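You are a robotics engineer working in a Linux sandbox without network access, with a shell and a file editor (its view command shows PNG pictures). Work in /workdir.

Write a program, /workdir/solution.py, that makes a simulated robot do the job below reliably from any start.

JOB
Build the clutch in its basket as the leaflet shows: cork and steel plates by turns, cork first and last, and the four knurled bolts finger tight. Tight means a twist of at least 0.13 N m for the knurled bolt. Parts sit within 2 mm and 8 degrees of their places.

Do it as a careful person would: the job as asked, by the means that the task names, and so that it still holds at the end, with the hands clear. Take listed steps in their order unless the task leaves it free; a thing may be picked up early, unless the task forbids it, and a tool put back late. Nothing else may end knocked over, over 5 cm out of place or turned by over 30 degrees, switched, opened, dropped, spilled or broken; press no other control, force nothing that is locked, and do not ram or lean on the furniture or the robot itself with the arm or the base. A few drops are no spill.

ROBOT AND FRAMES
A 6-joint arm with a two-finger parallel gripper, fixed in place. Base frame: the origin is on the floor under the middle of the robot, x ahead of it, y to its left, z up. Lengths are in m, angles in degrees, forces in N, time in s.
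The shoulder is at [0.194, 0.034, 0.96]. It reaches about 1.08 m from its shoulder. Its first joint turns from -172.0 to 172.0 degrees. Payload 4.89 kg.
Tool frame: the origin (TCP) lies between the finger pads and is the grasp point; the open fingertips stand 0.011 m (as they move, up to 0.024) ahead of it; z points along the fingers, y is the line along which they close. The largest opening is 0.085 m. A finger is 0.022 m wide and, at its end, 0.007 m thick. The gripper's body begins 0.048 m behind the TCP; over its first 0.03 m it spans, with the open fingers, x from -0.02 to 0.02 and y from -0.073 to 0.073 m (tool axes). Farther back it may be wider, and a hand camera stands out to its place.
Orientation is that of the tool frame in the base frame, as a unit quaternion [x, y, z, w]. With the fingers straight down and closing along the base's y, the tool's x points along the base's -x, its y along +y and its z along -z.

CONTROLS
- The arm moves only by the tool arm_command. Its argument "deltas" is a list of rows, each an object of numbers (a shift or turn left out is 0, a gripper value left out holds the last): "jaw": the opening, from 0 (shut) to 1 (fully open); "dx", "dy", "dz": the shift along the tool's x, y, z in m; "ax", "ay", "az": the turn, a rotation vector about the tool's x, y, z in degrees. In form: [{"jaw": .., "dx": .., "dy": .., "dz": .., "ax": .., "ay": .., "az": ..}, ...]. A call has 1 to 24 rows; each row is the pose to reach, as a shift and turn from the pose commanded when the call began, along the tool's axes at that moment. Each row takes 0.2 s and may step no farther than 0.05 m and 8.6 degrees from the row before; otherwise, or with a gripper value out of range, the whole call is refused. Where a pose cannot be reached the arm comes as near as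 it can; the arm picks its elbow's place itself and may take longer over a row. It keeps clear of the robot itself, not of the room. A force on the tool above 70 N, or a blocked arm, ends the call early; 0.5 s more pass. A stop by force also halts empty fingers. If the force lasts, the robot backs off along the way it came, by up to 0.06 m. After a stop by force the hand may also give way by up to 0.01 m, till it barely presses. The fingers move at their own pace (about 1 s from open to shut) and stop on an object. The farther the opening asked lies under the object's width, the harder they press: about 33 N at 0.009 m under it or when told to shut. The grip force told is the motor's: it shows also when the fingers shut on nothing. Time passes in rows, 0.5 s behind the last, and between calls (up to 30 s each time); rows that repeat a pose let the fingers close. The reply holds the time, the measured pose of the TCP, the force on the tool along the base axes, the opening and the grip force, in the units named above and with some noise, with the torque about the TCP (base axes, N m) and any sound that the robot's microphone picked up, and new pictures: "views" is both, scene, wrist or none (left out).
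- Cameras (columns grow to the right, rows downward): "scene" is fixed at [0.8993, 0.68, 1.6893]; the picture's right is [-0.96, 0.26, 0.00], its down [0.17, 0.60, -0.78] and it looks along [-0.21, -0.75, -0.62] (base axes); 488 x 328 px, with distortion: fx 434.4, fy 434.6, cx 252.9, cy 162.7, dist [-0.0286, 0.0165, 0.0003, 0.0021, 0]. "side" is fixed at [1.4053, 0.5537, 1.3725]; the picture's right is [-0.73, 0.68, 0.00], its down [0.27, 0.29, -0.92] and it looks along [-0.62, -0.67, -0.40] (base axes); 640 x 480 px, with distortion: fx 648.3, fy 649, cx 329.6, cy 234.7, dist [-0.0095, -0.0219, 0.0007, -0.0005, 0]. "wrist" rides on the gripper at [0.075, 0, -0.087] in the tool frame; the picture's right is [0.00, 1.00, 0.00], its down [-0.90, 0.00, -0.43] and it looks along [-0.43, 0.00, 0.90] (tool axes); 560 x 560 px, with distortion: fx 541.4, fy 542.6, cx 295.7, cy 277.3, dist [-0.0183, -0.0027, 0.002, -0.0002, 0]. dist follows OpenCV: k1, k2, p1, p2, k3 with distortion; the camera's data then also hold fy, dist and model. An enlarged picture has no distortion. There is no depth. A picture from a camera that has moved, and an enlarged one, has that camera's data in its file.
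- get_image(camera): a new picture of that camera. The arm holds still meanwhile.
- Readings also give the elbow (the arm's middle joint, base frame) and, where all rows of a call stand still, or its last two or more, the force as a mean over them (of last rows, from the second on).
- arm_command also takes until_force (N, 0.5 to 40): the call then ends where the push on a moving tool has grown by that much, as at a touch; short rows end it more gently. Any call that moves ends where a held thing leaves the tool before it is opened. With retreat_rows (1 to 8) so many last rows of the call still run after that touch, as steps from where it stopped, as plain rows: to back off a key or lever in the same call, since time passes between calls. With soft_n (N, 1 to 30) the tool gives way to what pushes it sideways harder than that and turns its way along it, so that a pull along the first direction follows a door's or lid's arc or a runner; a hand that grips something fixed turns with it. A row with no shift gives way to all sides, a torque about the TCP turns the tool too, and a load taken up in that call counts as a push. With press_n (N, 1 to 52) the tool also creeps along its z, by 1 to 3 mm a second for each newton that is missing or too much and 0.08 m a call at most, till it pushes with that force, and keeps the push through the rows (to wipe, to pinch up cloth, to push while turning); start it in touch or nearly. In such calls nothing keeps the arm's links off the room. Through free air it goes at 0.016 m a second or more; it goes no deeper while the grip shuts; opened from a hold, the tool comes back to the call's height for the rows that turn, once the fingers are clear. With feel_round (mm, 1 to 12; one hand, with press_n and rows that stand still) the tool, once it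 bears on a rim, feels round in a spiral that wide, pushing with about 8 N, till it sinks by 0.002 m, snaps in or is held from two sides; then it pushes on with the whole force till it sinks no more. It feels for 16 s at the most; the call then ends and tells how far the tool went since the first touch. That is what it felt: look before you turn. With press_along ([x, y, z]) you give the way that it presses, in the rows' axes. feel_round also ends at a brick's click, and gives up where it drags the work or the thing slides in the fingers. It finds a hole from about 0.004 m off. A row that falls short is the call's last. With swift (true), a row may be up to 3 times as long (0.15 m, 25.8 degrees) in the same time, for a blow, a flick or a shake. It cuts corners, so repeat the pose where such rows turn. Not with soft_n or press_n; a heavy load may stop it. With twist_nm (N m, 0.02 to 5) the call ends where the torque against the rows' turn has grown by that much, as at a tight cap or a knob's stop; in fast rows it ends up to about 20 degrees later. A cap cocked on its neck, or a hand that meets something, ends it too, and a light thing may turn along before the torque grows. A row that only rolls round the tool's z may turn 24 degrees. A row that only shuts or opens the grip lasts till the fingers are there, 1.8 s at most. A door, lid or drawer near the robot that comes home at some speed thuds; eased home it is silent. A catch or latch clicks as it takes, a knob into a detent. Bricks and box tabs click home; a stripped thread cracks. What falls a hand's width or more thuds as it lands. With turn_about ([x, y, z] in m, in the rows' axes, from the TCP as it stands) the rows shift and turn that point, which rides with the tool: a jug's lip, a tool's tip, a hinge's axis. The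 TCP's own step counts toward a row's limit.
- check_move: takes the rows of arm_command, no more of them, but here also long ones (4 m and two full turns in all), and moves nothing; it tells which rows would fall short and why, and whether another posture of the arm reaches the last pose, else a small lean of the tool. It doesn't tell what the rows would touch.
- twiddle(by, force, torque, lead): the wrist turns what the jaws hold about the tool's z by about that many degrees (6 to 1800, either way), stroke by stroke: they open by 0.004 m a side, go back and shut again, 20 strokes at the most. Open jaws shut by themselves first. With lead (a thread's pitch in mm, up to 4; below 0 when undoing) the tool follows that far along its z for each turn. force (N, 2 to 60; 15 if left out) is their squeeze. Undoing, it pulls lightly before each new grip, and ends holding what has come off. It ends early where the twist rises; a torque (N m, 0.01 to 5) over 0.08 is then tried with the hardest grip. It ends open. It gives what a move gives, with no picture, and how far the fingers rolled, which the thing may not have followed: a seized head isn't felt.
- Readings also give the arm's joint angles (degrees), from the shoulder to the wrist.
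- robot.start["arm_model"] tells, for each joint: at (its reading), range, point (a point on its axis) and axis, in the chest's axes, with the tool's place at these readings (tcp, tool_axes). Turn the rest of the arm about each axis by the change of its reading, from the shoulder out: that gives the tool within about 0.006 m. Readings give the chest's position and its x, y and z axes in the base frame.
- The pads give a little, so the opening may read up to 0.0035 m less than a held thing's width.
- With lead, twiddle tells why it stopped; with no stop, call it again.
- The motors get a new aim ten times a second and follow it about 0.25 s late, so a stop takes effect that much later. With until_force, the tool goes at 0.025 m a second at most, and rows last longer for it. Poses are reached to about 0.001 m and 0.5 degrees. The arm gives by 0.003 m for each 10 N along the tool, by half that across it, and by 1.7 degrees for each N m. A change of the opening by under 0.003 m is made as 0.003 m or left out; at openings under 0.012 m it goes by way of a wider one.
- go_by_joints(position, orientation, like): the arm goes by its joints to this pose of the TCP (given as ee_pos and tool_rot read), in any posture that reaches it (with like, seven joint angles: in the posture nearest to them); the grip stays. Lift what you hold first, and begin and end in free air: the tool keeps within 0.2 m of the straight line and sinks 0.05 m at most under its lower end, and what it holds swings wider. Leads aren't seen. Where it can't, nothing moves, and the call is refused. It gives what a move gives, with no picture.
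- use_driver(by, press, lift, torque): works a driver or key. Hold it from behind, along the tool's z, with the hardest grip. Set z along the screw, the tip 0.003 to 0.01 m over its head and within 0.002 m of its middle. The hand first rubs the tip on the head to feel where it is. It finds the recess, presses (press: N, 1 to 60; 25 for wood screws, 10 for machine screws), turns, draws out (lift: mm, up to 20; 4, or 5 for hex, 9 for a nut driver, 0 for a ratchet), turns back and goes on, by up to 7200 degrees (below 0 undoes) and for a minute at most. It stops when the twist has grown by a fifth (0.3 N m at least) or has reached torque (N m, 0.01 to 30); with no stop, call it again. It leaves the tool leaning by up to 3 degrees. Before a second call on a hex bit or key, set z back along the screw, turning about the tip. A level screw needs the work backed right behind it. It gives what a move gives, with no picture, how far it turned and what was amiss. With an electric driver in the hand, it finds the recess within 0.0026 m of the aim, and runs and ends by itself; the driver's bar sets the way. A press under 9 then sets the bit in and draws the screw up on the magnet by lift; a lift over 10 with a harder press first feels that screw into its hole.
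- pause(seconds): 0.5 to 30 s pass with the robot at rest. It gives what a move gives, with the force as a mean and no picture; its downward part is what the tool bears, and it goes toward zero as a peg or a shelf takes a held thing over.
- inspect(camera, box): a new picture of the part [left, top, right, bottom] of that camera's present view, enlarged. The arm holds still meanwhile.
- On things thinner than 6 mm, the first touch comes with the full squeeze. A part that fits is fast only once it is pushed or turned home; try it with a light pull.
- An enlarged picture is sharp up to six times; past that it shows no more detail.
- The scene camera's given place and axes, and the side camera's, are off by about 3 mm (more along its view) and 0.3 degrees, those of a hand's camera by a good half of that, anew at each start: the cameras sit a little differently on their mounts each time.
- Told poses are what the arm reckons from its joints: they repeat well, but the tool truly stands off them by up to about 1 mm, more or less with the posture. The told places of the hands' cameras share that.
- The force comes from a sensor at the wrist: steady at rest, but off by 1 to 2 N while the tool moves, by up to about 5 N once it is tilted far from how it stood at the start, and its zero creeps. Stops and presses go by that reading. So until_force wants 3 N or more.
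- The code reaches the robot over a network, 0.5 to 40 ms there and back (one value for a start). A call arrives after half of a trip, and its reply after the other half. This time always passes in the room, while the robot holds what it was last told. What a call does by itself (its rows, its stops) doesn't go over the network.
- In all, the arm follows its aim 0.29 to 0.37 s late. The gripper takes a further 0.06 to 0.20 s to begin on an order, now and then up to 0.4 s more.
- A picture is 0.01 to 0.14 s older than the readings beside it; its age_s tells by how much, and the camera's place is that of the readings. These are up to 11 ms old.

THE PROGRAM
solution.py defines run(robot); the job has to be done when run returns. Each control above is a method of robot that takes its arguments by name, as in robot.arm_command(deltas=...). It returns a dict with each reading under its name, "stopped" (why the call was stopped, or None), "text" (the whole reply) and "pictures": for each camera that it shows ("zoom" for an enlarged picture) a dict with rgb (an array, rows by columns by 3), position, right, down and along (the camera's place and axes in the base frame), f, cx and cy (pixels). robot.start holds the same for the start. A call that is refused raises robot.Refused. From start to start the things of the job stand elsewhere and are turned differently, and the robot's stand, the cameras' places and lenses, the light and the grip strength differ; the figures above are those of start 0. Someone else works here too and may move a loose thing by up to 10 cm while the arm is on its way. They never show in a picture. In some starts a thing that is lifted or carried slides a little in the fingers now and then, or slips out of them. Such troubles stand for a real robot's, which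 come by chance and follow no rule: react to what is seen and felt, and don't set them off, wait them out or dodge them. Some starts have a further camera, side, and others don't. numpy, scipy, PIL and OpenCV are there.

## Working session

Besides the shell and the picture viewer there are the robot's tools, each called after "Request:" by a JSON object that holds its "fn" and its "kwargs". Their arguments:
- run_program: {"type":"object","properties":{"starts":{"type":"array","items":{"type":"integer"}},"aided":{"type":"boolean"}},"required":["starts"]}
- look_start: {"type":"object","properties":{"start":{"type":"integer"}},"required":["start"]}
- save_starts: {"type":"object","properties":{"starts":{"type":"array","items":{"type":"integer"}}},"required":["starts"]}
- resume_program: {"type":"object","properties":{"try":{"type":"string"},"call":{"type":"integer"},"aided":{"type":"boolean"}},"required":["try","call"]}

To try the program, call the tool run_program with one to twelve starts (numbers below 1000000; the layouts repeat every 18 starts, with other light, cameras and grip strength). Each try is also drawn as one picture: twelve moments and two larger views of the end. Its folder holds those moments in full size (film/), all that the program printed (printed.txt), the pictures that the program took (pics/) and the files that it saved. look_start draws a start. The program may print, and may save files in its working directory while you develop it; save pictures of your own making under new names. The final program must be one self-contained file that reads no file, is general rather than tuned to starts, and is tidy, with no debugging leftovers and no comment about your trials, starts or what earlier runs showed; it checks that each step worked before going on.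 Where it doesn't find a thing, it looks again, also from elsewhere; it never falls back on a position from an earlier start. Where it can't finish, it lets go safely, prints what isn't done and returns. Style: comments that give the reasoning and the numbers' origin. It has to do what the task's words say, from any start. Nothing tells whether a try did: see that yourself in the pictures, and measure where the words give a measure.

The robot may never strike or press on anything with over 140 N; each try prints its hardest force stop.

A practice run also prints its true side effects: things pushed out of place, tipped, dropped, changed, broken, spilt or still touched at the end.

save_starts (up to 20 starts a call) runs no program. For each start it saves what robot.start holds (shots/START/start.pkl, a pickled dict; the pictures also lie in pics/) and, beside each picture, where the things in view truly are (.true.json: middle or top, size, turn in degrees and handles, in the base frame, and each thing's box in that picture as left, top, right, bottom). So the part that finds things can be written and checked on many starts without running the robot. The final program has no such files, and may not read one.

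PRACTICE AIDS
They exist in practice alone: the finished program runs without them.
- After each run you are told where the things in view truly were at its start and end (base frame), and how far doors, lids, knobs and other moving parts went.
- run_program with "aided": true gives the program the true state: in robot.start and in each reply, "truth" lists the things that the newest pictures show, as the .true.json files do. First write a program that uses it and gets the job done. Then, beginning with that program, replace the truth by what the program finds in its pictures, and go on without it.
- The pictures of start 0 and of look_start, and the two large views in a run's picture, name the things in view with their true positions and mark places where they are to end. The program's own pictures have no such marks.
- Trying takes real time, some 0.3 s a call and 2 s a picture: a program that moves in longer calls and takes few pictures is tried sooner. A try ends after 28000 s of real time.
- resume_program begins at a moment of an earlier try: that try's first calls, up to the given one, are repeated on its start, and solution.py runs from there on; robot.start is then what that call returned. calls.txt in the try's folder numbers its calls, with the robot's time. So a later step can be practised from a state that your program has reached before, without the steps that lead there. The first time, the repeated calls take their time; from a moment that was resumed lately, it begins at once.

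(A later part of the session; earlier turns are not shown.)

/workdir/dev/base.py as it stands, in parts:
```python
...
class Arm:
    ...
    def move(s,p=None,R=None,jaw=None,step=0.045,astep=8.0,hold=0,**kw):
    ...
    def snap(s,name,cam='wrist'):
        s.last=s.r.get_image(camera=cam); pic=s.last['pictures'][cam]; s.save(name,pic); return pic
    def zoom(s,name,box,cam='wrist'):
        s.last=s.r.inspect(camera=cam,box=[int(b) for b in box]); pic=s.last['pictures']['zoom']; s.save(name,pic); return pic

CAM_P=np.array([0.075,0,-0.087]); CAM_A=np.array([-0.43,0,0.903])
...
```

View /workdir/pics/leaf_a.png

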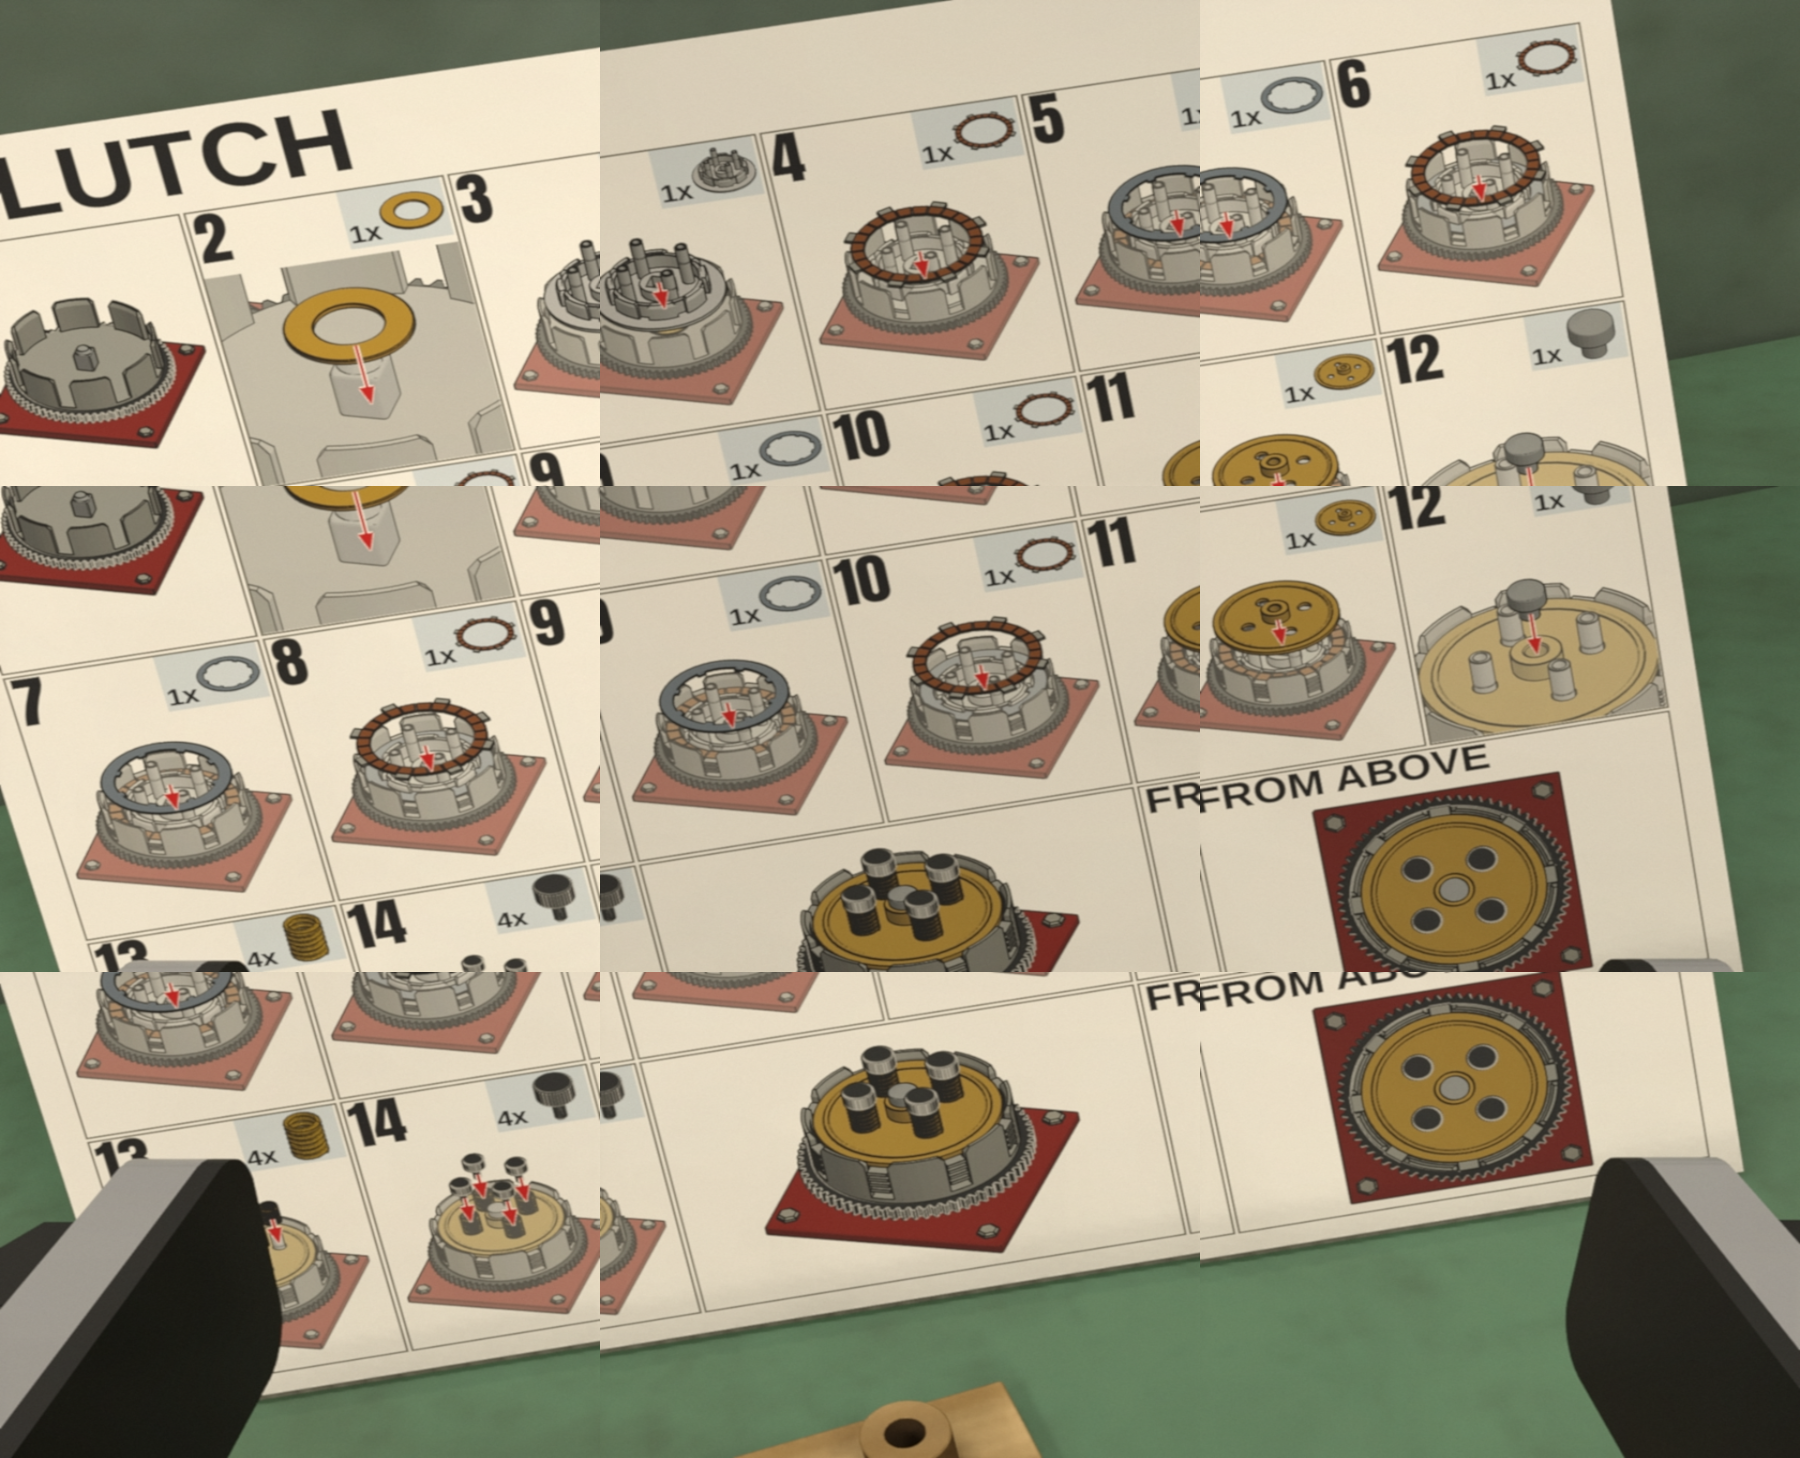

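```bash
cd /workdir; python3 - <<'EOF'
s=open('dev/base.py').read()
s+='''
def look_pose2(target,dist,az,elev):
    """same, camera on the near side with the fingers beyond (picture upside down)"""
    a,e=np.radians(az),np.radians(elev)
    along=np.array([np.cos(a)*np.cos(e),np.sin(a)*np.cos(e),-np.sin(e)])
    right=-np.array([np.sin(a),-np.cos(a),0]); dn=np.cross(along,right)
    Ct=np.array([[0,1,0],[-0.903,0,-0.43],[-0.43,0,0.903]]).T
    R=Rot.from_matrix(np.array([right,dn,along]).T@Ct.T).as_matrix()
    return np.array(target)-along*dist-R@CAM_P,R
def proj(pic,P):
    d=np.array(P)-pic['position']; z=d@pic['along']
    return np.array([pic['cx']+pic['f']*(d@pic['right'])/z, pic['cy']+pic.get('fy',pic['f'])*(d@pic['down'])/z])
'''
open('dev/base.py','w').write(s)
EOF
cat dev/base.py > solution.py; cat >> solution.py <<'EOF'

def run(robot):
    a=Arm(robot)
    T=dict(basket=([0.475,-0.455,0.78],0.09),hub=([0.363,-0.348,0.765],0.065),cork=([0.483,-0.242,0.76],0.07),steel=([0.232,-0.454,0.76],0.065),
      press=([0.297,-0.682,0.76],0.065),button=([0.343,-0.562,0.758],0.025),washer=([0.659,-0.415,0.759],0.035),spring=([0.717,-0.047,0.755],0.05),bolt=([0.008,-0.721,0.749],0.025),holder=([0.09,-0.68,0.755],0.1))
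    for n,(t,r) in T.items():
        for k,(az,el) in enumerate([(-45,90),(-45,60),(20,55)]):
            p,R=look_pose2(t,0.24,az,el)
            a.move(p,R,hold=2)
            pic=a.snap('%s%d'%(n,k))
            u=proj(pic,t); h=r/0.24*541
            a.zoom('%s%dz'%(n,k),[max(0,u[0]-h),max(0,u[1]-h),min(560,u[0]+h),min(560,u[1]+h)])
EOF
```

```text
(no output)
```

Request:
{"fn": "run_program", "kwargs": {"starts": [13]}}

```text
start 13: the program ran to its end; ended at 84 s after 90 calls; force stops 0; side effects: none; picture: runs/005_start13/film.png
truly, at the start (base frame, m): thrust washer middle [0.659, -0.415, 0.759], turned -130.0 degrees; clutch hub middle [0.363, -0.348, 0.764], turned 75.0 degrees; pressure plate middle [0.297, -0.682, 0.759], turned -49.0 degrees; cork plate middle [0.589, -0.136, 0.759], turned -135.0 degrees; steel plate middle [0.232, -0.454, 0.759], turned -134.0 degrees; cork plate middle [0.483, -0.242, 0.759], turned -135.0 degrees; steel plate middle [0.128, -0.561, 0.759], turned -134.0 degrees; cork plate middle [0.691, -0.238, 0.759], turned -135.0 degrees; steel plate middle [0.336, -0.554, 0.759], turned -134.0 degrees; cork plate middle [0.585, -0.344, 0.759], turned -135.0 degrees; thrust button middle [0.343, -0.562, 0.758], turned 63.0 degrees; clutch spring middle [0.45, -0.158, 0.752], turned -178.0 degrees; clutch spring middle [0.736, -0.066, 0.76], turned -150.0 degrees; clutch spring middle [0.643, 0.045, 0.752], turned -41.0 degrees; clutch spring middle [0.698, -0.028, 0.748], turned 34.0 degrees; knurled bolt middle [0.008, -0.721, 0.749], turned -7.0 degrees
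truly, at the end (base frame, m): thrust washer middle [0.659, -0.415, 0.759], turned -130.0 degrees; clutch hub middle [0.363, -0.348, 0.764], turned 75.0 degrees; pressure plate middle [0.297, -0.682, 0.759], turned -49.0 degrees; cork plate middle [0.589, -0.136, 0.759], turned -135.0 degrees; steel plate middle [0.232, -0.454, 0.759], turned -134.0 degrees; cork plate middle [0.483, -0.242, 0.759], turned -135.0 degrees; steel plate middle [0.128, -0.561, 0.759], turned -134.0 degrees; cork plate middle [0.691, -0.238, 0.759], turned -135.0 degrees; steel plate middle [0.336, -0.554, 0.759], turned -134.0 degrees; cork plate middle [0.585, -0.344, 0.759], turned -135.0 degrees; thrust button middle [0.343, -0.562, 0.758], turned 63.0 degrees; clutch spring middle [0.45, -0.158, 0.752], turned -178.0 degrees; clutch spring middle [0.736, -0.066, 0.76], turned -150.0 degrees; clutch spring middle [0.643, 0.045, 0.752], turned -41.0 degrees; clutch spring middle [0.698, -0.028, 0.748], turned 34.0 degrees; knurled bolt middle [0.008, -0.721, 0.749], turned -7.0 degrees
```

```bash
cd /workdir; cat > dev/mont.py <<'EOF'
import sys,cv2,numpy as np
def mont(files,out,cols=3,size=560,label=True):
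    ims=[]
    for f in files:
        im=cv2.imread(f) if isinstance(f,str) else f
        if im is None: im=np.zeros((size,size,3),np.uint8)
        k=size/max(im.shape[:2]); im=cv2.resize(im,None,fx=k,fy=k,interpolation=cv2.INTER_AREA if k<1 else cv2.INTER_CUBIC)
        c=np.zeros((size,size,3),np.uint8); c[:im.shape[0],:im.shape[1]]=im[:size,:size]
        if label and isinstance(f,str): cv2.putText(c,'/'.join(f.split('/')[-1:])[:-4],(3,14),0,0.5,(0,255,255),1)
        ims.append(c)
    while len(ims)%cols: ims.append(np.zeros((size,size,3),np.uint8))
    cv2.imwrite(out,np.vstack([np.hstack(ims[i:i+cols]) for i in range(0,len(ims),cols)]))
if __name__=='__main__':
    mont(sys.argv[4:],sys.argv[1],int(sys.argv[2]),int(sys.argv[3]))
EOF
R=runs/005_start13; python3 dev/mont.py pics/m1.png 3 560 $R/basket?z.png $R/hub?z.png; python3 dev/mont.py pics/m2.png 3 500 $R/cork?z.png $R/steel?z.png $R/press?z.png;  python3 dev/mont.py pics/m3.png 6 300 $R/button?z.png $R/washer?z.png $R/spring?z.png $R/bolt?z.png $R/holder?z.png
```

```text
(no output)
```

View /workdir/pics/m1.png

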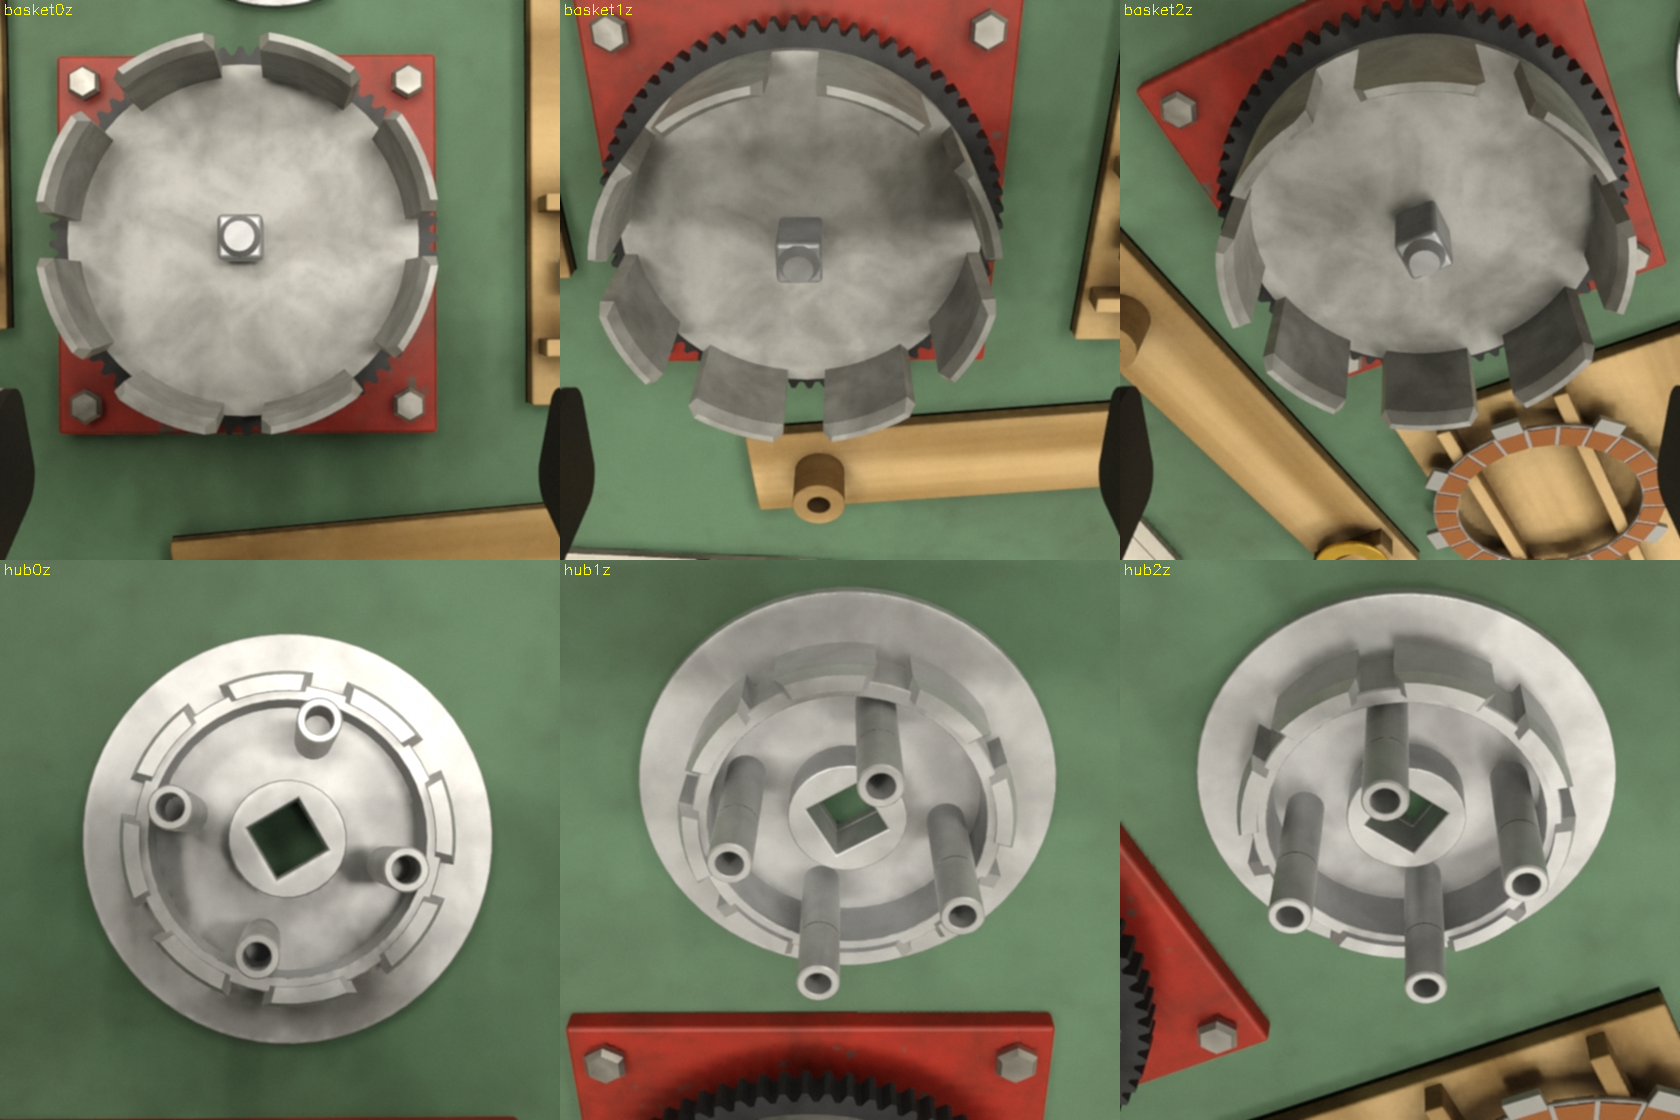

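View /workdir/pics/m2.png

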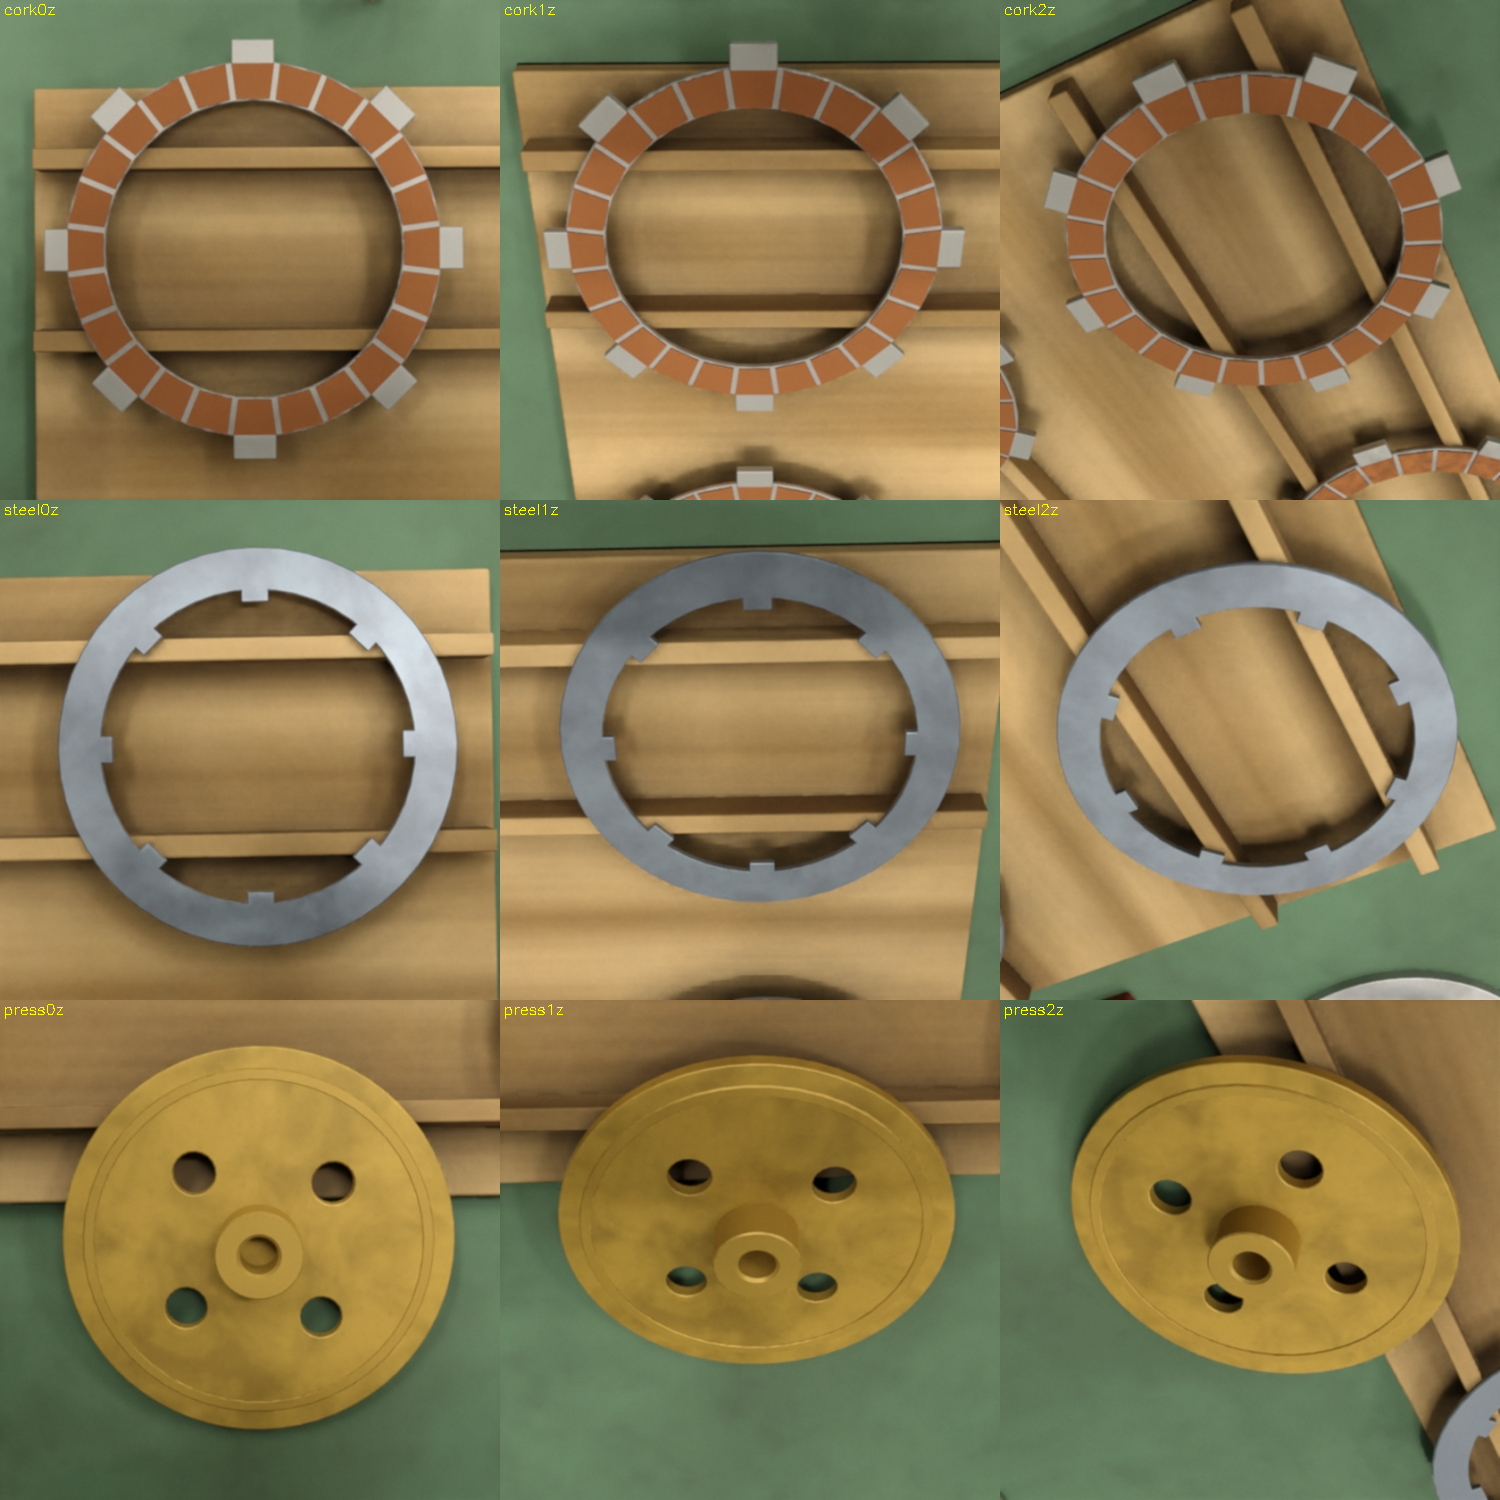

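View /workdir/pics/m3.png

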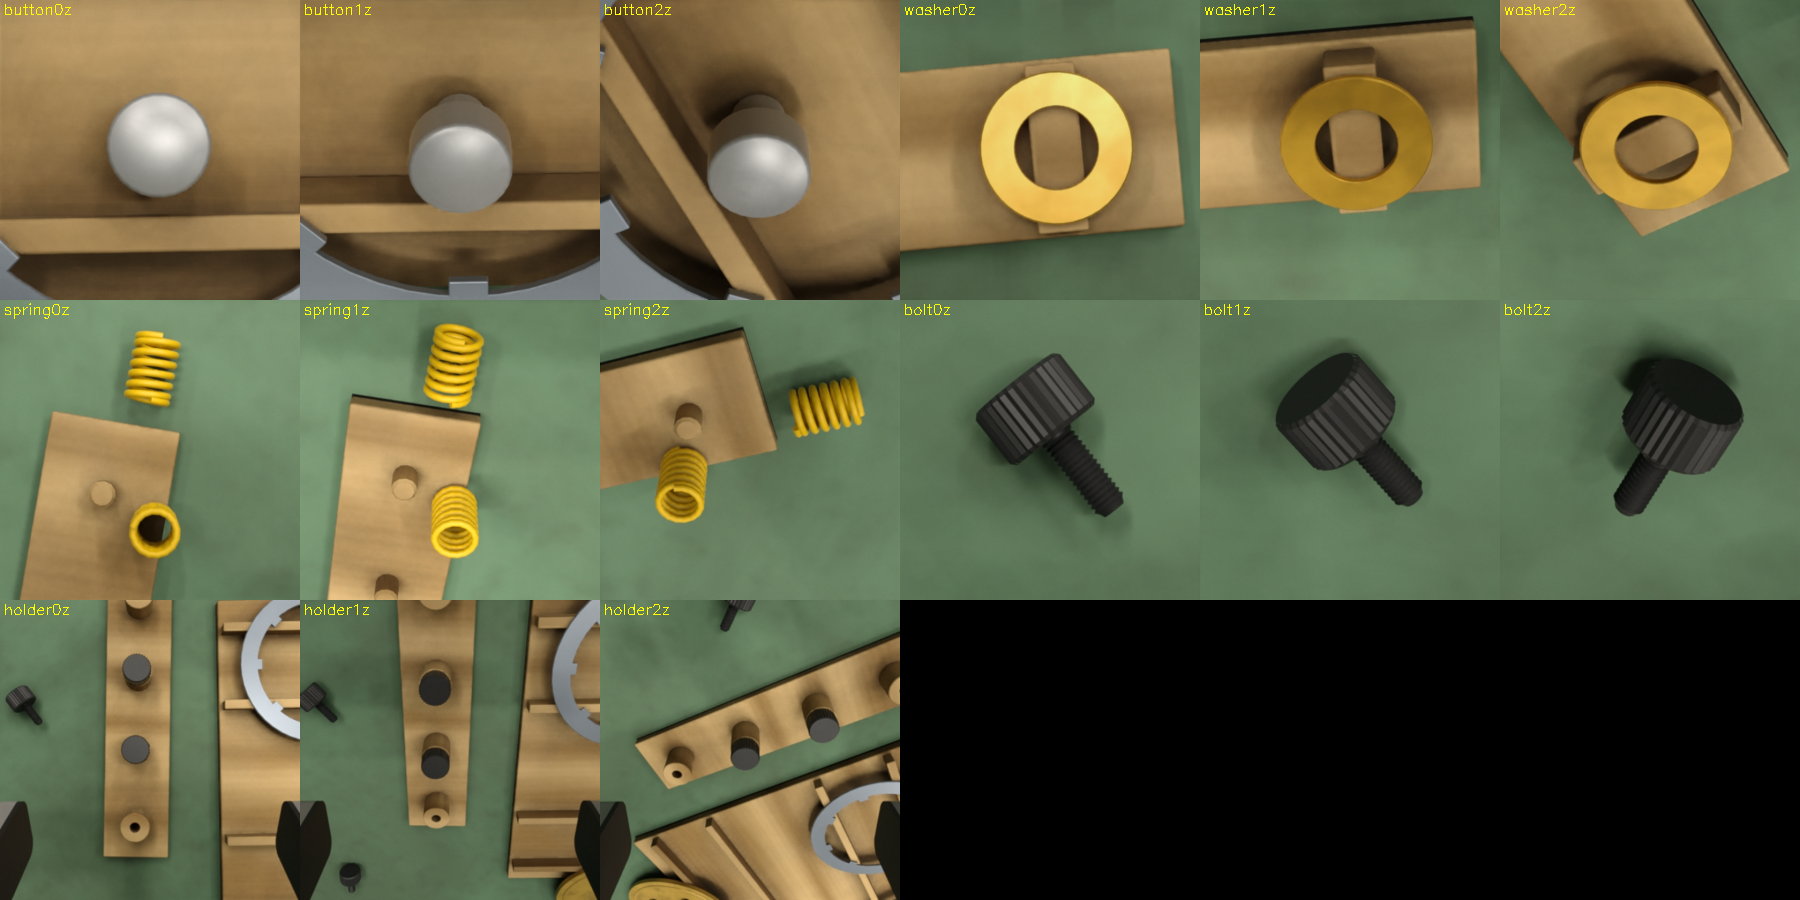

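```bash
cd /workdir; python3 - <<'EOF'
import pickle, json, glob, numpy as np
np.set_printoptions(precision=3,suppress=True,linewidth=200)
for s in range(18):
    d=pickle.load(open(f'shots/{s}/start.pkl','rb')); m=d['arm_model']
    P=np.array(m['point']); A=np.array(m['axis'])
    th={}
    for f in glob.glob(f'shots/{s}/pics/*.true.json'):
        for t in json.load(open(f))['things']: th[(t['name'],tuple(t['centre']))]=t
    rr=[(np.hypot(k[1][0]-P[0,0],k[1][1]-P[0,1]),k[0]) for k in th]
    def perp(v,a): return np.linalg.norm(v-a*(v@a))
    print(s,P[0],P[1],'L',round(perp(P[3]-P[1],A[1]),4),round(perp(P[4]-P[3],A[1]),4),'far %.3f %s'%max(rr),'near %.3f %s'%min(rr), m['range'] if s<2 else '')
EOF
```

```text
0 [0.06 0.   0.  ] [0.194 0.034 0.   ] L 0.425 0.392 far 0.959 clutch spring near 0.585 clutch hub [[-170.0, 170.0], [-95.0, 112.0], [0.0, 0.0], [2.0, 164.0], [-66.0, 273.0], [-170.0, 170.0], [-175.0, 175.0]]
1 [0.06 0.   0.  ] [0.173 0.08  0.   ] L 0.425 0.392 far 0.992 clutch spring near 0.594 clutch hub [[-170.0, 170.0], [-95.0, 112.0], [0.0, 0.0], [2.0, 164.0], [-66.0, 273.0], [-170.0, 170.0], [-175.0, 175.0]]
2 [0.06 0.   0.  ] [0.14  0.112 0.   ] L 0.425 0.392 far 0.934 clutch spring near 0.520 clutch spring 
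3 [0.06 0.   0.  ] [0.164 0.09  0.   ] L 0.425 0.392 far 0.934 clutch spring near 0.563 clutch spring 
4 [0.06 0.   0.  ] [0.081 0.136 0.   ] L 0.425 0.3919 far 0.842 thrust button near 0.421 clutch spring 
5 [0.06 0.   0.  ] [0.105 0.13  0.   ] L 0.425 0.3919 far 0.884 clutch spring near 0.456 clutch hub 
6 [0.06 0.   0.  ] [0.173 0.08  0.   ] L 0.425 0.392 far 0.885 thrust button near 0.539 clutch hub 
7 [0.06 0.   0.  ] [0.15  0.105 0.   ] L 0.425 0.392 far 0.845 clutch spring near 0.482 thrust button 
8 [0.06 0.   0.  ] [0.191 0.043 0.   ] L 0.425 0.392 far 0.871 clutch spring near 0.452 clutch spring 
9 [0.06 0.   0.  ] [ 0.197 -0.017  0.   ] L 0.425 0.3921 far 0.879 clutch spring near 0.502 clutch hub 
10 [0.06 0.   0.  ] [0.151 0.104 0.   ] L 0.425 0.3919 far 0.985 clutch spring near 0.591 clutch hub 
11 [0.06 0.   0.  ] [0.196 0.021 0.   ] L 0.425 0.392 far 0.856 clutch spring near 0.461 clutch hub 
12 [0.06 0.   0.  ] [ 0.198 -0.005  0.   ] L 0.425 0.3921 far 0.964 clutch spring near 0.541 thrust button 
13 [0.06 0.   0.  ] [0.153 0.102 0.   ] L 0.425 0.392 far 0.729 thrust washer near 0.421 clutch spring 
14 [0.06 0.   0.  ] [0.118 0.125 0.   ] L 0.425 0.392 far 0.886 clutch spring near 0.425 clutch hub 
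15 [0.06 0.   0.  ] [ 0.189 -0.048  0.   ] L 0.425 0.392 far 0.879 pressure plate near 0.510 cork plate 
16 [0.06 0.   0.  ] [0.195 0.029 0.   ] L 0.425 0.392 far 0.885 thrust washer near 0.608 clutch hub 
17 [0.06 0.   0.  ] [0.103 0.131 0.   ] L 0.425 0.3919 far 0.989 clutch spring near 0.466 thrust button 
```

```bash
cd /workdir; cat > dev/kin.py <<'EOF'
import numpy as np, cv2, pickle
from scipy.spatial.transform import Rotation as Rot
UP=np.array([0,0,1.])
def unit(v): return np.asarray(v,float)/np.linalg.norm(v)
def heading(a): return np.array([np.cos(a),np.sin(a),0.])
def turn(v): return Rot.from_rotvec(v).as_matrix()
class Kin:
    def __init__(s,start):
        m=start['arm_model']; P=np.array(m['point'])+start['chest position']; A=np.array(m['axis'])
        s.base=P[0]; a=unit(A[1]); perp=lambda v:np.linalg.norm(v-a*(v@a))
        s.upper=perp(P[3]-P[1]); s.fore=perp(P[4]-P[3]); s.side=(P[5]-P[0])@a
        tcp=np.array(m['tcp'])+start['chest position']
        s.wrist=abs((tcp-P[5])@A[5]); s.hand=(tcp-P[5])@A[6]
        s.lim=np.radians(np.delete(np.array(m['range']),2,0))
    def joints(s,p,R):
        z=R[:,2]; w=p-s.hand*z-s.base; r=np.hypot(w[0],w[1])
        if r<s.side+0.05: return None
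        j1=np.arctan2(w[1],w[0])-np.arcsin(s.side/r)
        u,a=heading(j1),heading(j1+np.pi/2)
        e=unit(np.cross(z,a)); k=w-s.wrist*e; x,h=k@u,k[2]
        c=(x*x+h*h-s.upper**2-s.fore**2)/(2*s.upper*s.fore)
        if abs(c)>1: return None
        j3=np.arccos(c); j2=np.arctan2(x,h)-np.arctan2(s.fore*np.sin(j3),s.upper+s.fore*c)
        j4=j2+j3-np.arctan2(-e[2],e@u); j5=np.pi/2+np.arcsin(z@a)
        j6=np.arctan2(-R[:,0]@np.cross(z,e),-R[:,0]@e)
        return np.array([j1,j2,j3,j4,j5,j6])
    def axes(s,q):
        u,a=heading(q[0]),heading(q[0]+np.pi/2); f=q[1]+q[2]-q[3]
        e=np.cos(f)*u-np.sin(f)*UP
        z=np.sin(q[4])*np.cross(a,e)-np.cos(q[4])*a
        x=-e*np.cos(q[5])-np.cross(z,e)*np.sin(q[5])
        return np.array([x,np.cross(z,x),z]).T
EOF
python3 - <<'EOF'
import sys; sys.path.insert(0,'dev')
from kin import *
np.set_printoptions(precision=4,suppress=True,linewidth=200)
d=pickle.load(open('shots/13/start.pkl','rb')); k=Kin(d); print(vars(k))
R=Rot.from_quat([0.666, -0.412, 0.568, 0.253]).as_matrix()
q=k.joints(np.array([0.4275, -0.4252, 1.036]),R); print(np.degrees(q),'[-68.5, 19.4, 0.0, 140.3, 236.3, 77.4, -175.2]'); print(k.axes(q)-R)
for s in range(0,18,3):
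    d=pickle.load(open(f'shots/{s}/start.pkl','rb')); p=d['pictures']['wrist']; R=Rot.from_quat(d['tool_rot']).as_matrix()
    R2=np.array(d['arm_model']['tool_axes'])
    print(s,R.T@(p['position']-d['ee_pos']),R.T@p['right'],R.T@p['along'],p['f'],p['fy'],p['cx'],p['cy'],p['dist'])
for n in ['basket0','basket0z','hub2','hub2z']:
    d=pickle.load(open(f'runs/005_start13/{n}.pkl','rb')); p=d['pic']; R=Rot.from_quat(d['rot']).as_matrix()
    print(n,{a:b for a,b in p.items() if a!='rgb'},R.T@(p['position']-d['ee']),R.T@p['right'],R.T@p['along'])
EOF
```

```text
{'base': array([0.0598, 0.    , 0.9599]), 'upper': np.float64(0.42503049207347043), 'fore': np.float64(0.391965470416065), 'side': np.float64(0.13403447510435332), 'wrist': np.float64(0.09999535000000002), 'hand': np.float64(0.24204486999999997), 'lim': array([[-2.9671,  2.9671],
       [-1.6581,  1.9548],
       [ 0.0349,  2.8623],
       [-1.1519,  4.7647],
       [-2.9671,  2.9671],
       [-3.0543,  3.0543]])}
[ -68.4581   19.3287  140.2669  236.1766  102.3711 -175.1937] [-68.5, 19.4, 0.0, 140.3, 236.3, 77.4, -175.2]
[[-0.  0. -0.]
 [ 0.  0. -0.]
 [ 0.  0.  0.]]
0 [ 0.0741  0.0007 -0.0862] [ 0.0002  1.     -0.0012] [-0.4306  0.0012  0.9026] 541.4 542.6 295.7 277.3 [-0.0183 -0.0027  0.002  -0.0002  0.    ]
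3 [ 0.0756 -0.0007 -0.0867] [0.0012 1.     0.0003] [-0.4304  0.0003  0.9026] 541.4 542.6 295.7 277.3 [-0.0183 -0.0027  0.002  -0.0002  0.    ]
6 [ 0.0755 -0.0004 -0.0867] [-0.002   1.     -0.0002] [-0.43   -0.0007  0.9029] 541.4 542.6 295.7 277.3 [-0.0183 -0.0027  0.002  -0.0002  0.    ]
9 [ 0.0746 -0.001  -0.0866] [-0.0001  1.     -0.0001] [-0.4291  0.      0.9033] 541.4 542.6 295.7 277.3 [-0.0183 -0.0027  0.002  -0.0002  0.    ]
12 [ 0.0748 -0.0006 -0.087 ] [-0.0021  1.      0.0007] [-0.4301 -0.0016  0.9028] 541.4 542.6 295.7 277.3 [-0.0183 -0.0027  0.002  -0.0002  0.    ]
15 [ 0.0759 -0.0009 -0.0865] [ 0.0001  1.     -0.0007] [-0.4315  0.0006  0.9021] 541.4 542.6 295.7 277.3 [-0.0183 -0.0027  0.002  -0.0002  0.    ]
basket0 {'position': array([ 0.476 , -0.4551,  1.0198]), 'right': array([ 0.7091,  0.7051, -0.0026]), 'down': array([ 0.7051, -0.7091,  0.0001]), 'along': array([-0.0018, -0.0019, -1.    ]), 'f': 541.4, 'cx': 295.7, 'cy': 277.3, 'fy': 542.6, 'dist': array([-0.0183, -0.0027,  0.002 , -0.0002,  0.    ]), 'model': 'radial', 'age_s': 0.032} [ 0.0746  0.0005 -0.087 ] [ 0.0002  1.     -0.0008] [-0.4295  0.0008  0.9031]
basket0z {'position': array([ 0.476 , -0.4551,  1.0198]), 'right': array([ 0.709 ,  0.7052, -0.0026]), 'down': array([ 0.7052, -0.709 ,  0.0002]), 'along': array([-0.0017, -0.0019, -1.    ]), 'f': 741.6, 'cx': 280.8, 'cy': 283.9, 'age_s': 0.025} [ 0.0746  0.0005 -0.087 ] [ 0.0003  1.     -0.0008] [-0.4296  0.0009  0.903 ]
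hub2 {'position': array([ 0.2342, -0.3946,  0.9618]), 'right': array([-0.3424,  0.9396,  0.0005]), 'down': array([0.7708, 0.2806, 0.5719]), 'along': array([ 0.5372,  0.1962, -0.8203]), 'f': 541.4, 'cx': 295.7, 'cy': 277.3, 'fy': 542.6, 'dist': array([-0.0183, -0.0027,  0.002 , -0.0002,  0.    ]), 'model': 'radial', 'age_s': 0.033} [ 0.0744  0.0001 -0.0868] [ 0.0002  1.     -0.0011] [-0.4297  0.0011  0.903 ]
hub2z {'position': array([ 0.2342, -0.3946,  0.9618]), 'right': array([-0.3424,  0.9396,  0.0005]), 'down': array([0.7709, 0.2806, 0.5719]), 'along': array([ 0.5372,  0.1961, -0.8203]), 'f': 1030.8, 'cx': 282.2, 'cy': 282.1, 'age_s': 0.049} [ 0.0744  0.0001 -0.0868] [ 0.0002  1.     -0.0011] [-0.4297  0.001   0.9029]
```

```bash
cd /workdir; sed -i 's/j5=np.pi\/2+np.arcsin(z@a)/j5=np.arccos(z@a)/; s/z=np.sin(q\[4\])\*np.cross(a,e)-np.cos(q\[4\])\*a/z=np.sin(q[4])*np.cross(a,e)+np.cos(q[4])*a/' dev/kin.py
cat > dev/base2.py <<'EOF'
np.set_printoptions(precision=4,suppress=True,linewidth=200)
def down(yaw,tilt=0):
    c,s=np.cos(np.radians(yaw)),np.sin(np.radians(yaw))
    return np.array([[c,s,0],[s,-c,0],[0,0,-1.]])@turn([0,np.radians(tilt),0])
def proj(pic,P):
    d=np.array(P)-pic['position']; z=d@pic['along']
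    return np.array([pic['cx']+pic['f']*(d@pic['right'])/z, pic['cy']+pic.get('fy',pic['f'])*(d@pic['down'])/z])
CAM_P=np.array([0.075,0,-0.087]); CAM_A=unit([-0.43,0,0.903])
class Arm:
    def __init__(s, robot):
        s.r=robot; s.kin=Kin(robot.start); s.take(robot.start)
    def take(s,rep):
        s.state=rep; s.p=np.array(rep['ee_pos'],float); s.R=Rot.from_quat(rep['tool_rot']).as_matrix(); return rep
    def rows(s,poses,jaw=None,**kw):
        rows=[]
        for p,R in poses:
            row=dict(zip(['dx','dy','dz','ax','ay','az'],map(float,np.r_[s.R.T@(p-s.p),Rot.from_matrix(s.R.T@R).as_rotvec(degrees=True)])))
            if jaw is not None: row['jaw']=jaw
            rows.append(row)
        return s.take(s.r.arm_command(deltas=rows,**kw))
    def move(s,p=None,R=None,jaw=None,step=0.045,astep=8.0,hold=1,**kw):
        p=s.p if p is None else np.array(p,float); R=s.R if R is None else R
        for _ in range(5):
            q0,q1=s.kin.joints(s.p,s.R),s.kin.joints(p,R)
            if q1 is None: print('unreachable',p); return
            Rs=[s.kin.axes(q0+(q1-q0)*t) for t in np.linspace(0,1,21)]
            ang=20*max(Rot.from_matrix(a.T@b).magnitude() for a,b in zip(Rs,Rs[1:]))
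            n=max(1,int(np.ceil(max(np.linalg.norm(p-s.p)/step,np.degrees(ang)/astep))))
            m=min(n,21)
            poses=[(s.p+(p-s.p)*i/n,s.kin.axes(q0+(q1-q0)*i/n)) for i in list(range(1,m+1))+[m]*(hold if m==n else 0)]
            rep=s.rows(poses,jaw,**kw)
            if rep['stopped']: print('STOP',rep['stopped']); return rep
            if m==n: return rep
    def err(s,p,R): return np.r_[1000*(s.p-p),Rot.from_matrix(s.R@R.T).as_rotvec(degrees=True)].round(2)
    def save(s,name,rep,pic):
        pickle.dump(dict(pic=pic,ee=s.state['ee_pos'],rot=s.state['tool_rot'],w=s.state['gripper_width'],q=s.state['joint angles'],truth=rep.get('truth')),open(name+'.pkl','wb'))
        cv2.imwrite(name+'.png',pic['rgb'][:,:,::-1])
    def snap(s,name,cam='wrist'):
        rep=s.r.get_image(camera=cam); pic=rep['pictures'][cam]; s.save(name,rep,pic); return pic
    def zoom(s,name,box,cam='wrist'):
        rep=s.r.inspect(camera=cam,box=[int(b) for b in box]); pic=rep['pictures']['zoom']; s.save(name,rep,pic); return pic
    def zoom_at(s,name,t,r):
        pic=dict(position=s.p+s.R@CAM_P,right=s.R[:,1],along=s.R@CAM_A,down=s.R@np.cross(CAM_A,[0,1,0]),f=541.4,cx=295.7,cy=277.3)
        u=proj(pic,t); h=min(280,r/((t-pic['position'])@pic['along'])*541); u=np.clip(u,h,560-h)
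        return s.zoom(name,[u[0]-h,u[1]-h,u[0]+h,u[1]+h])
def view(t,dist,yaw,tilt):
    R=down(yaw,tilt); return np.array(t)-R@(CAM_P+dist*CAM_A),R
EOF
cat dev/kin.py dev/base2.py > solution.py; cat >> solution.py <<'EOF'

def run(robot):
    a=Arm(robot)
    B=np.array([0.474,-0.438,0.775])
    for i,yaw in enumerate([135,45,-30,135,225,280]):
        for k,(d,tilt) in enumerate([(0.2,25.5),(0.2,0),(0.22,-20)]):
            p,R=view(B,d,yaw,tilt)
            a.move(p,R); e0=a.err(p,R)
            a.move(p,R); print(yaw,tilt,e0,a.err(p,R),a.state['joint angles'],np.degrees(a.kin.joints(a.p,a.R)).round(1))
            a.zoom_at('cal%d%d'%(i,k),B,0.1)
    side=robot.start['pictures']['side']
    P=np.array([0.62,0.14,0.85])
    az=np.degrees(np.arctan2(side['along'][1],side['along'][0]))
    a.move(a.p+[0,0,0.1])
    for i,(yaw,jaw) in enumerate([(az+180,1),(az+180,0.3),(az+270,0.3)]):
        a.move(P+[0,0,0.1],down(yaw),jaw=jaw,hold=3); a.move(P,down(yaw),hold=3)
        u=proj(side,P+[0,0,0.08]); print(u)
        a.snap('gs%d'%i,'side')
        a.zoom('grip%d'%i,[max(0,u[0]-170),max(0,u[1]-170),u[0]+170,u[1]+170],'side')
        a.snap('gw%d'%i)
    for jaw in [1,0.7,0.45,0.25,0.12,0]:
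        P=np.array([0.62,0.12,0.775])
        a.move(P,down(180),jaw=jaw,hold=3); a.move(P,down(180),hold=3)
        r=a.move(P-[0,0,0.03],step=0.0015,until_force=3)
        print(jaw,r['text'])
        r=robot.pause(seconds=0.5); print(r['ee_pos'],r['contact_force'])
        a.take(r); a.move(P)
EOF
```

```text
(no output)
```

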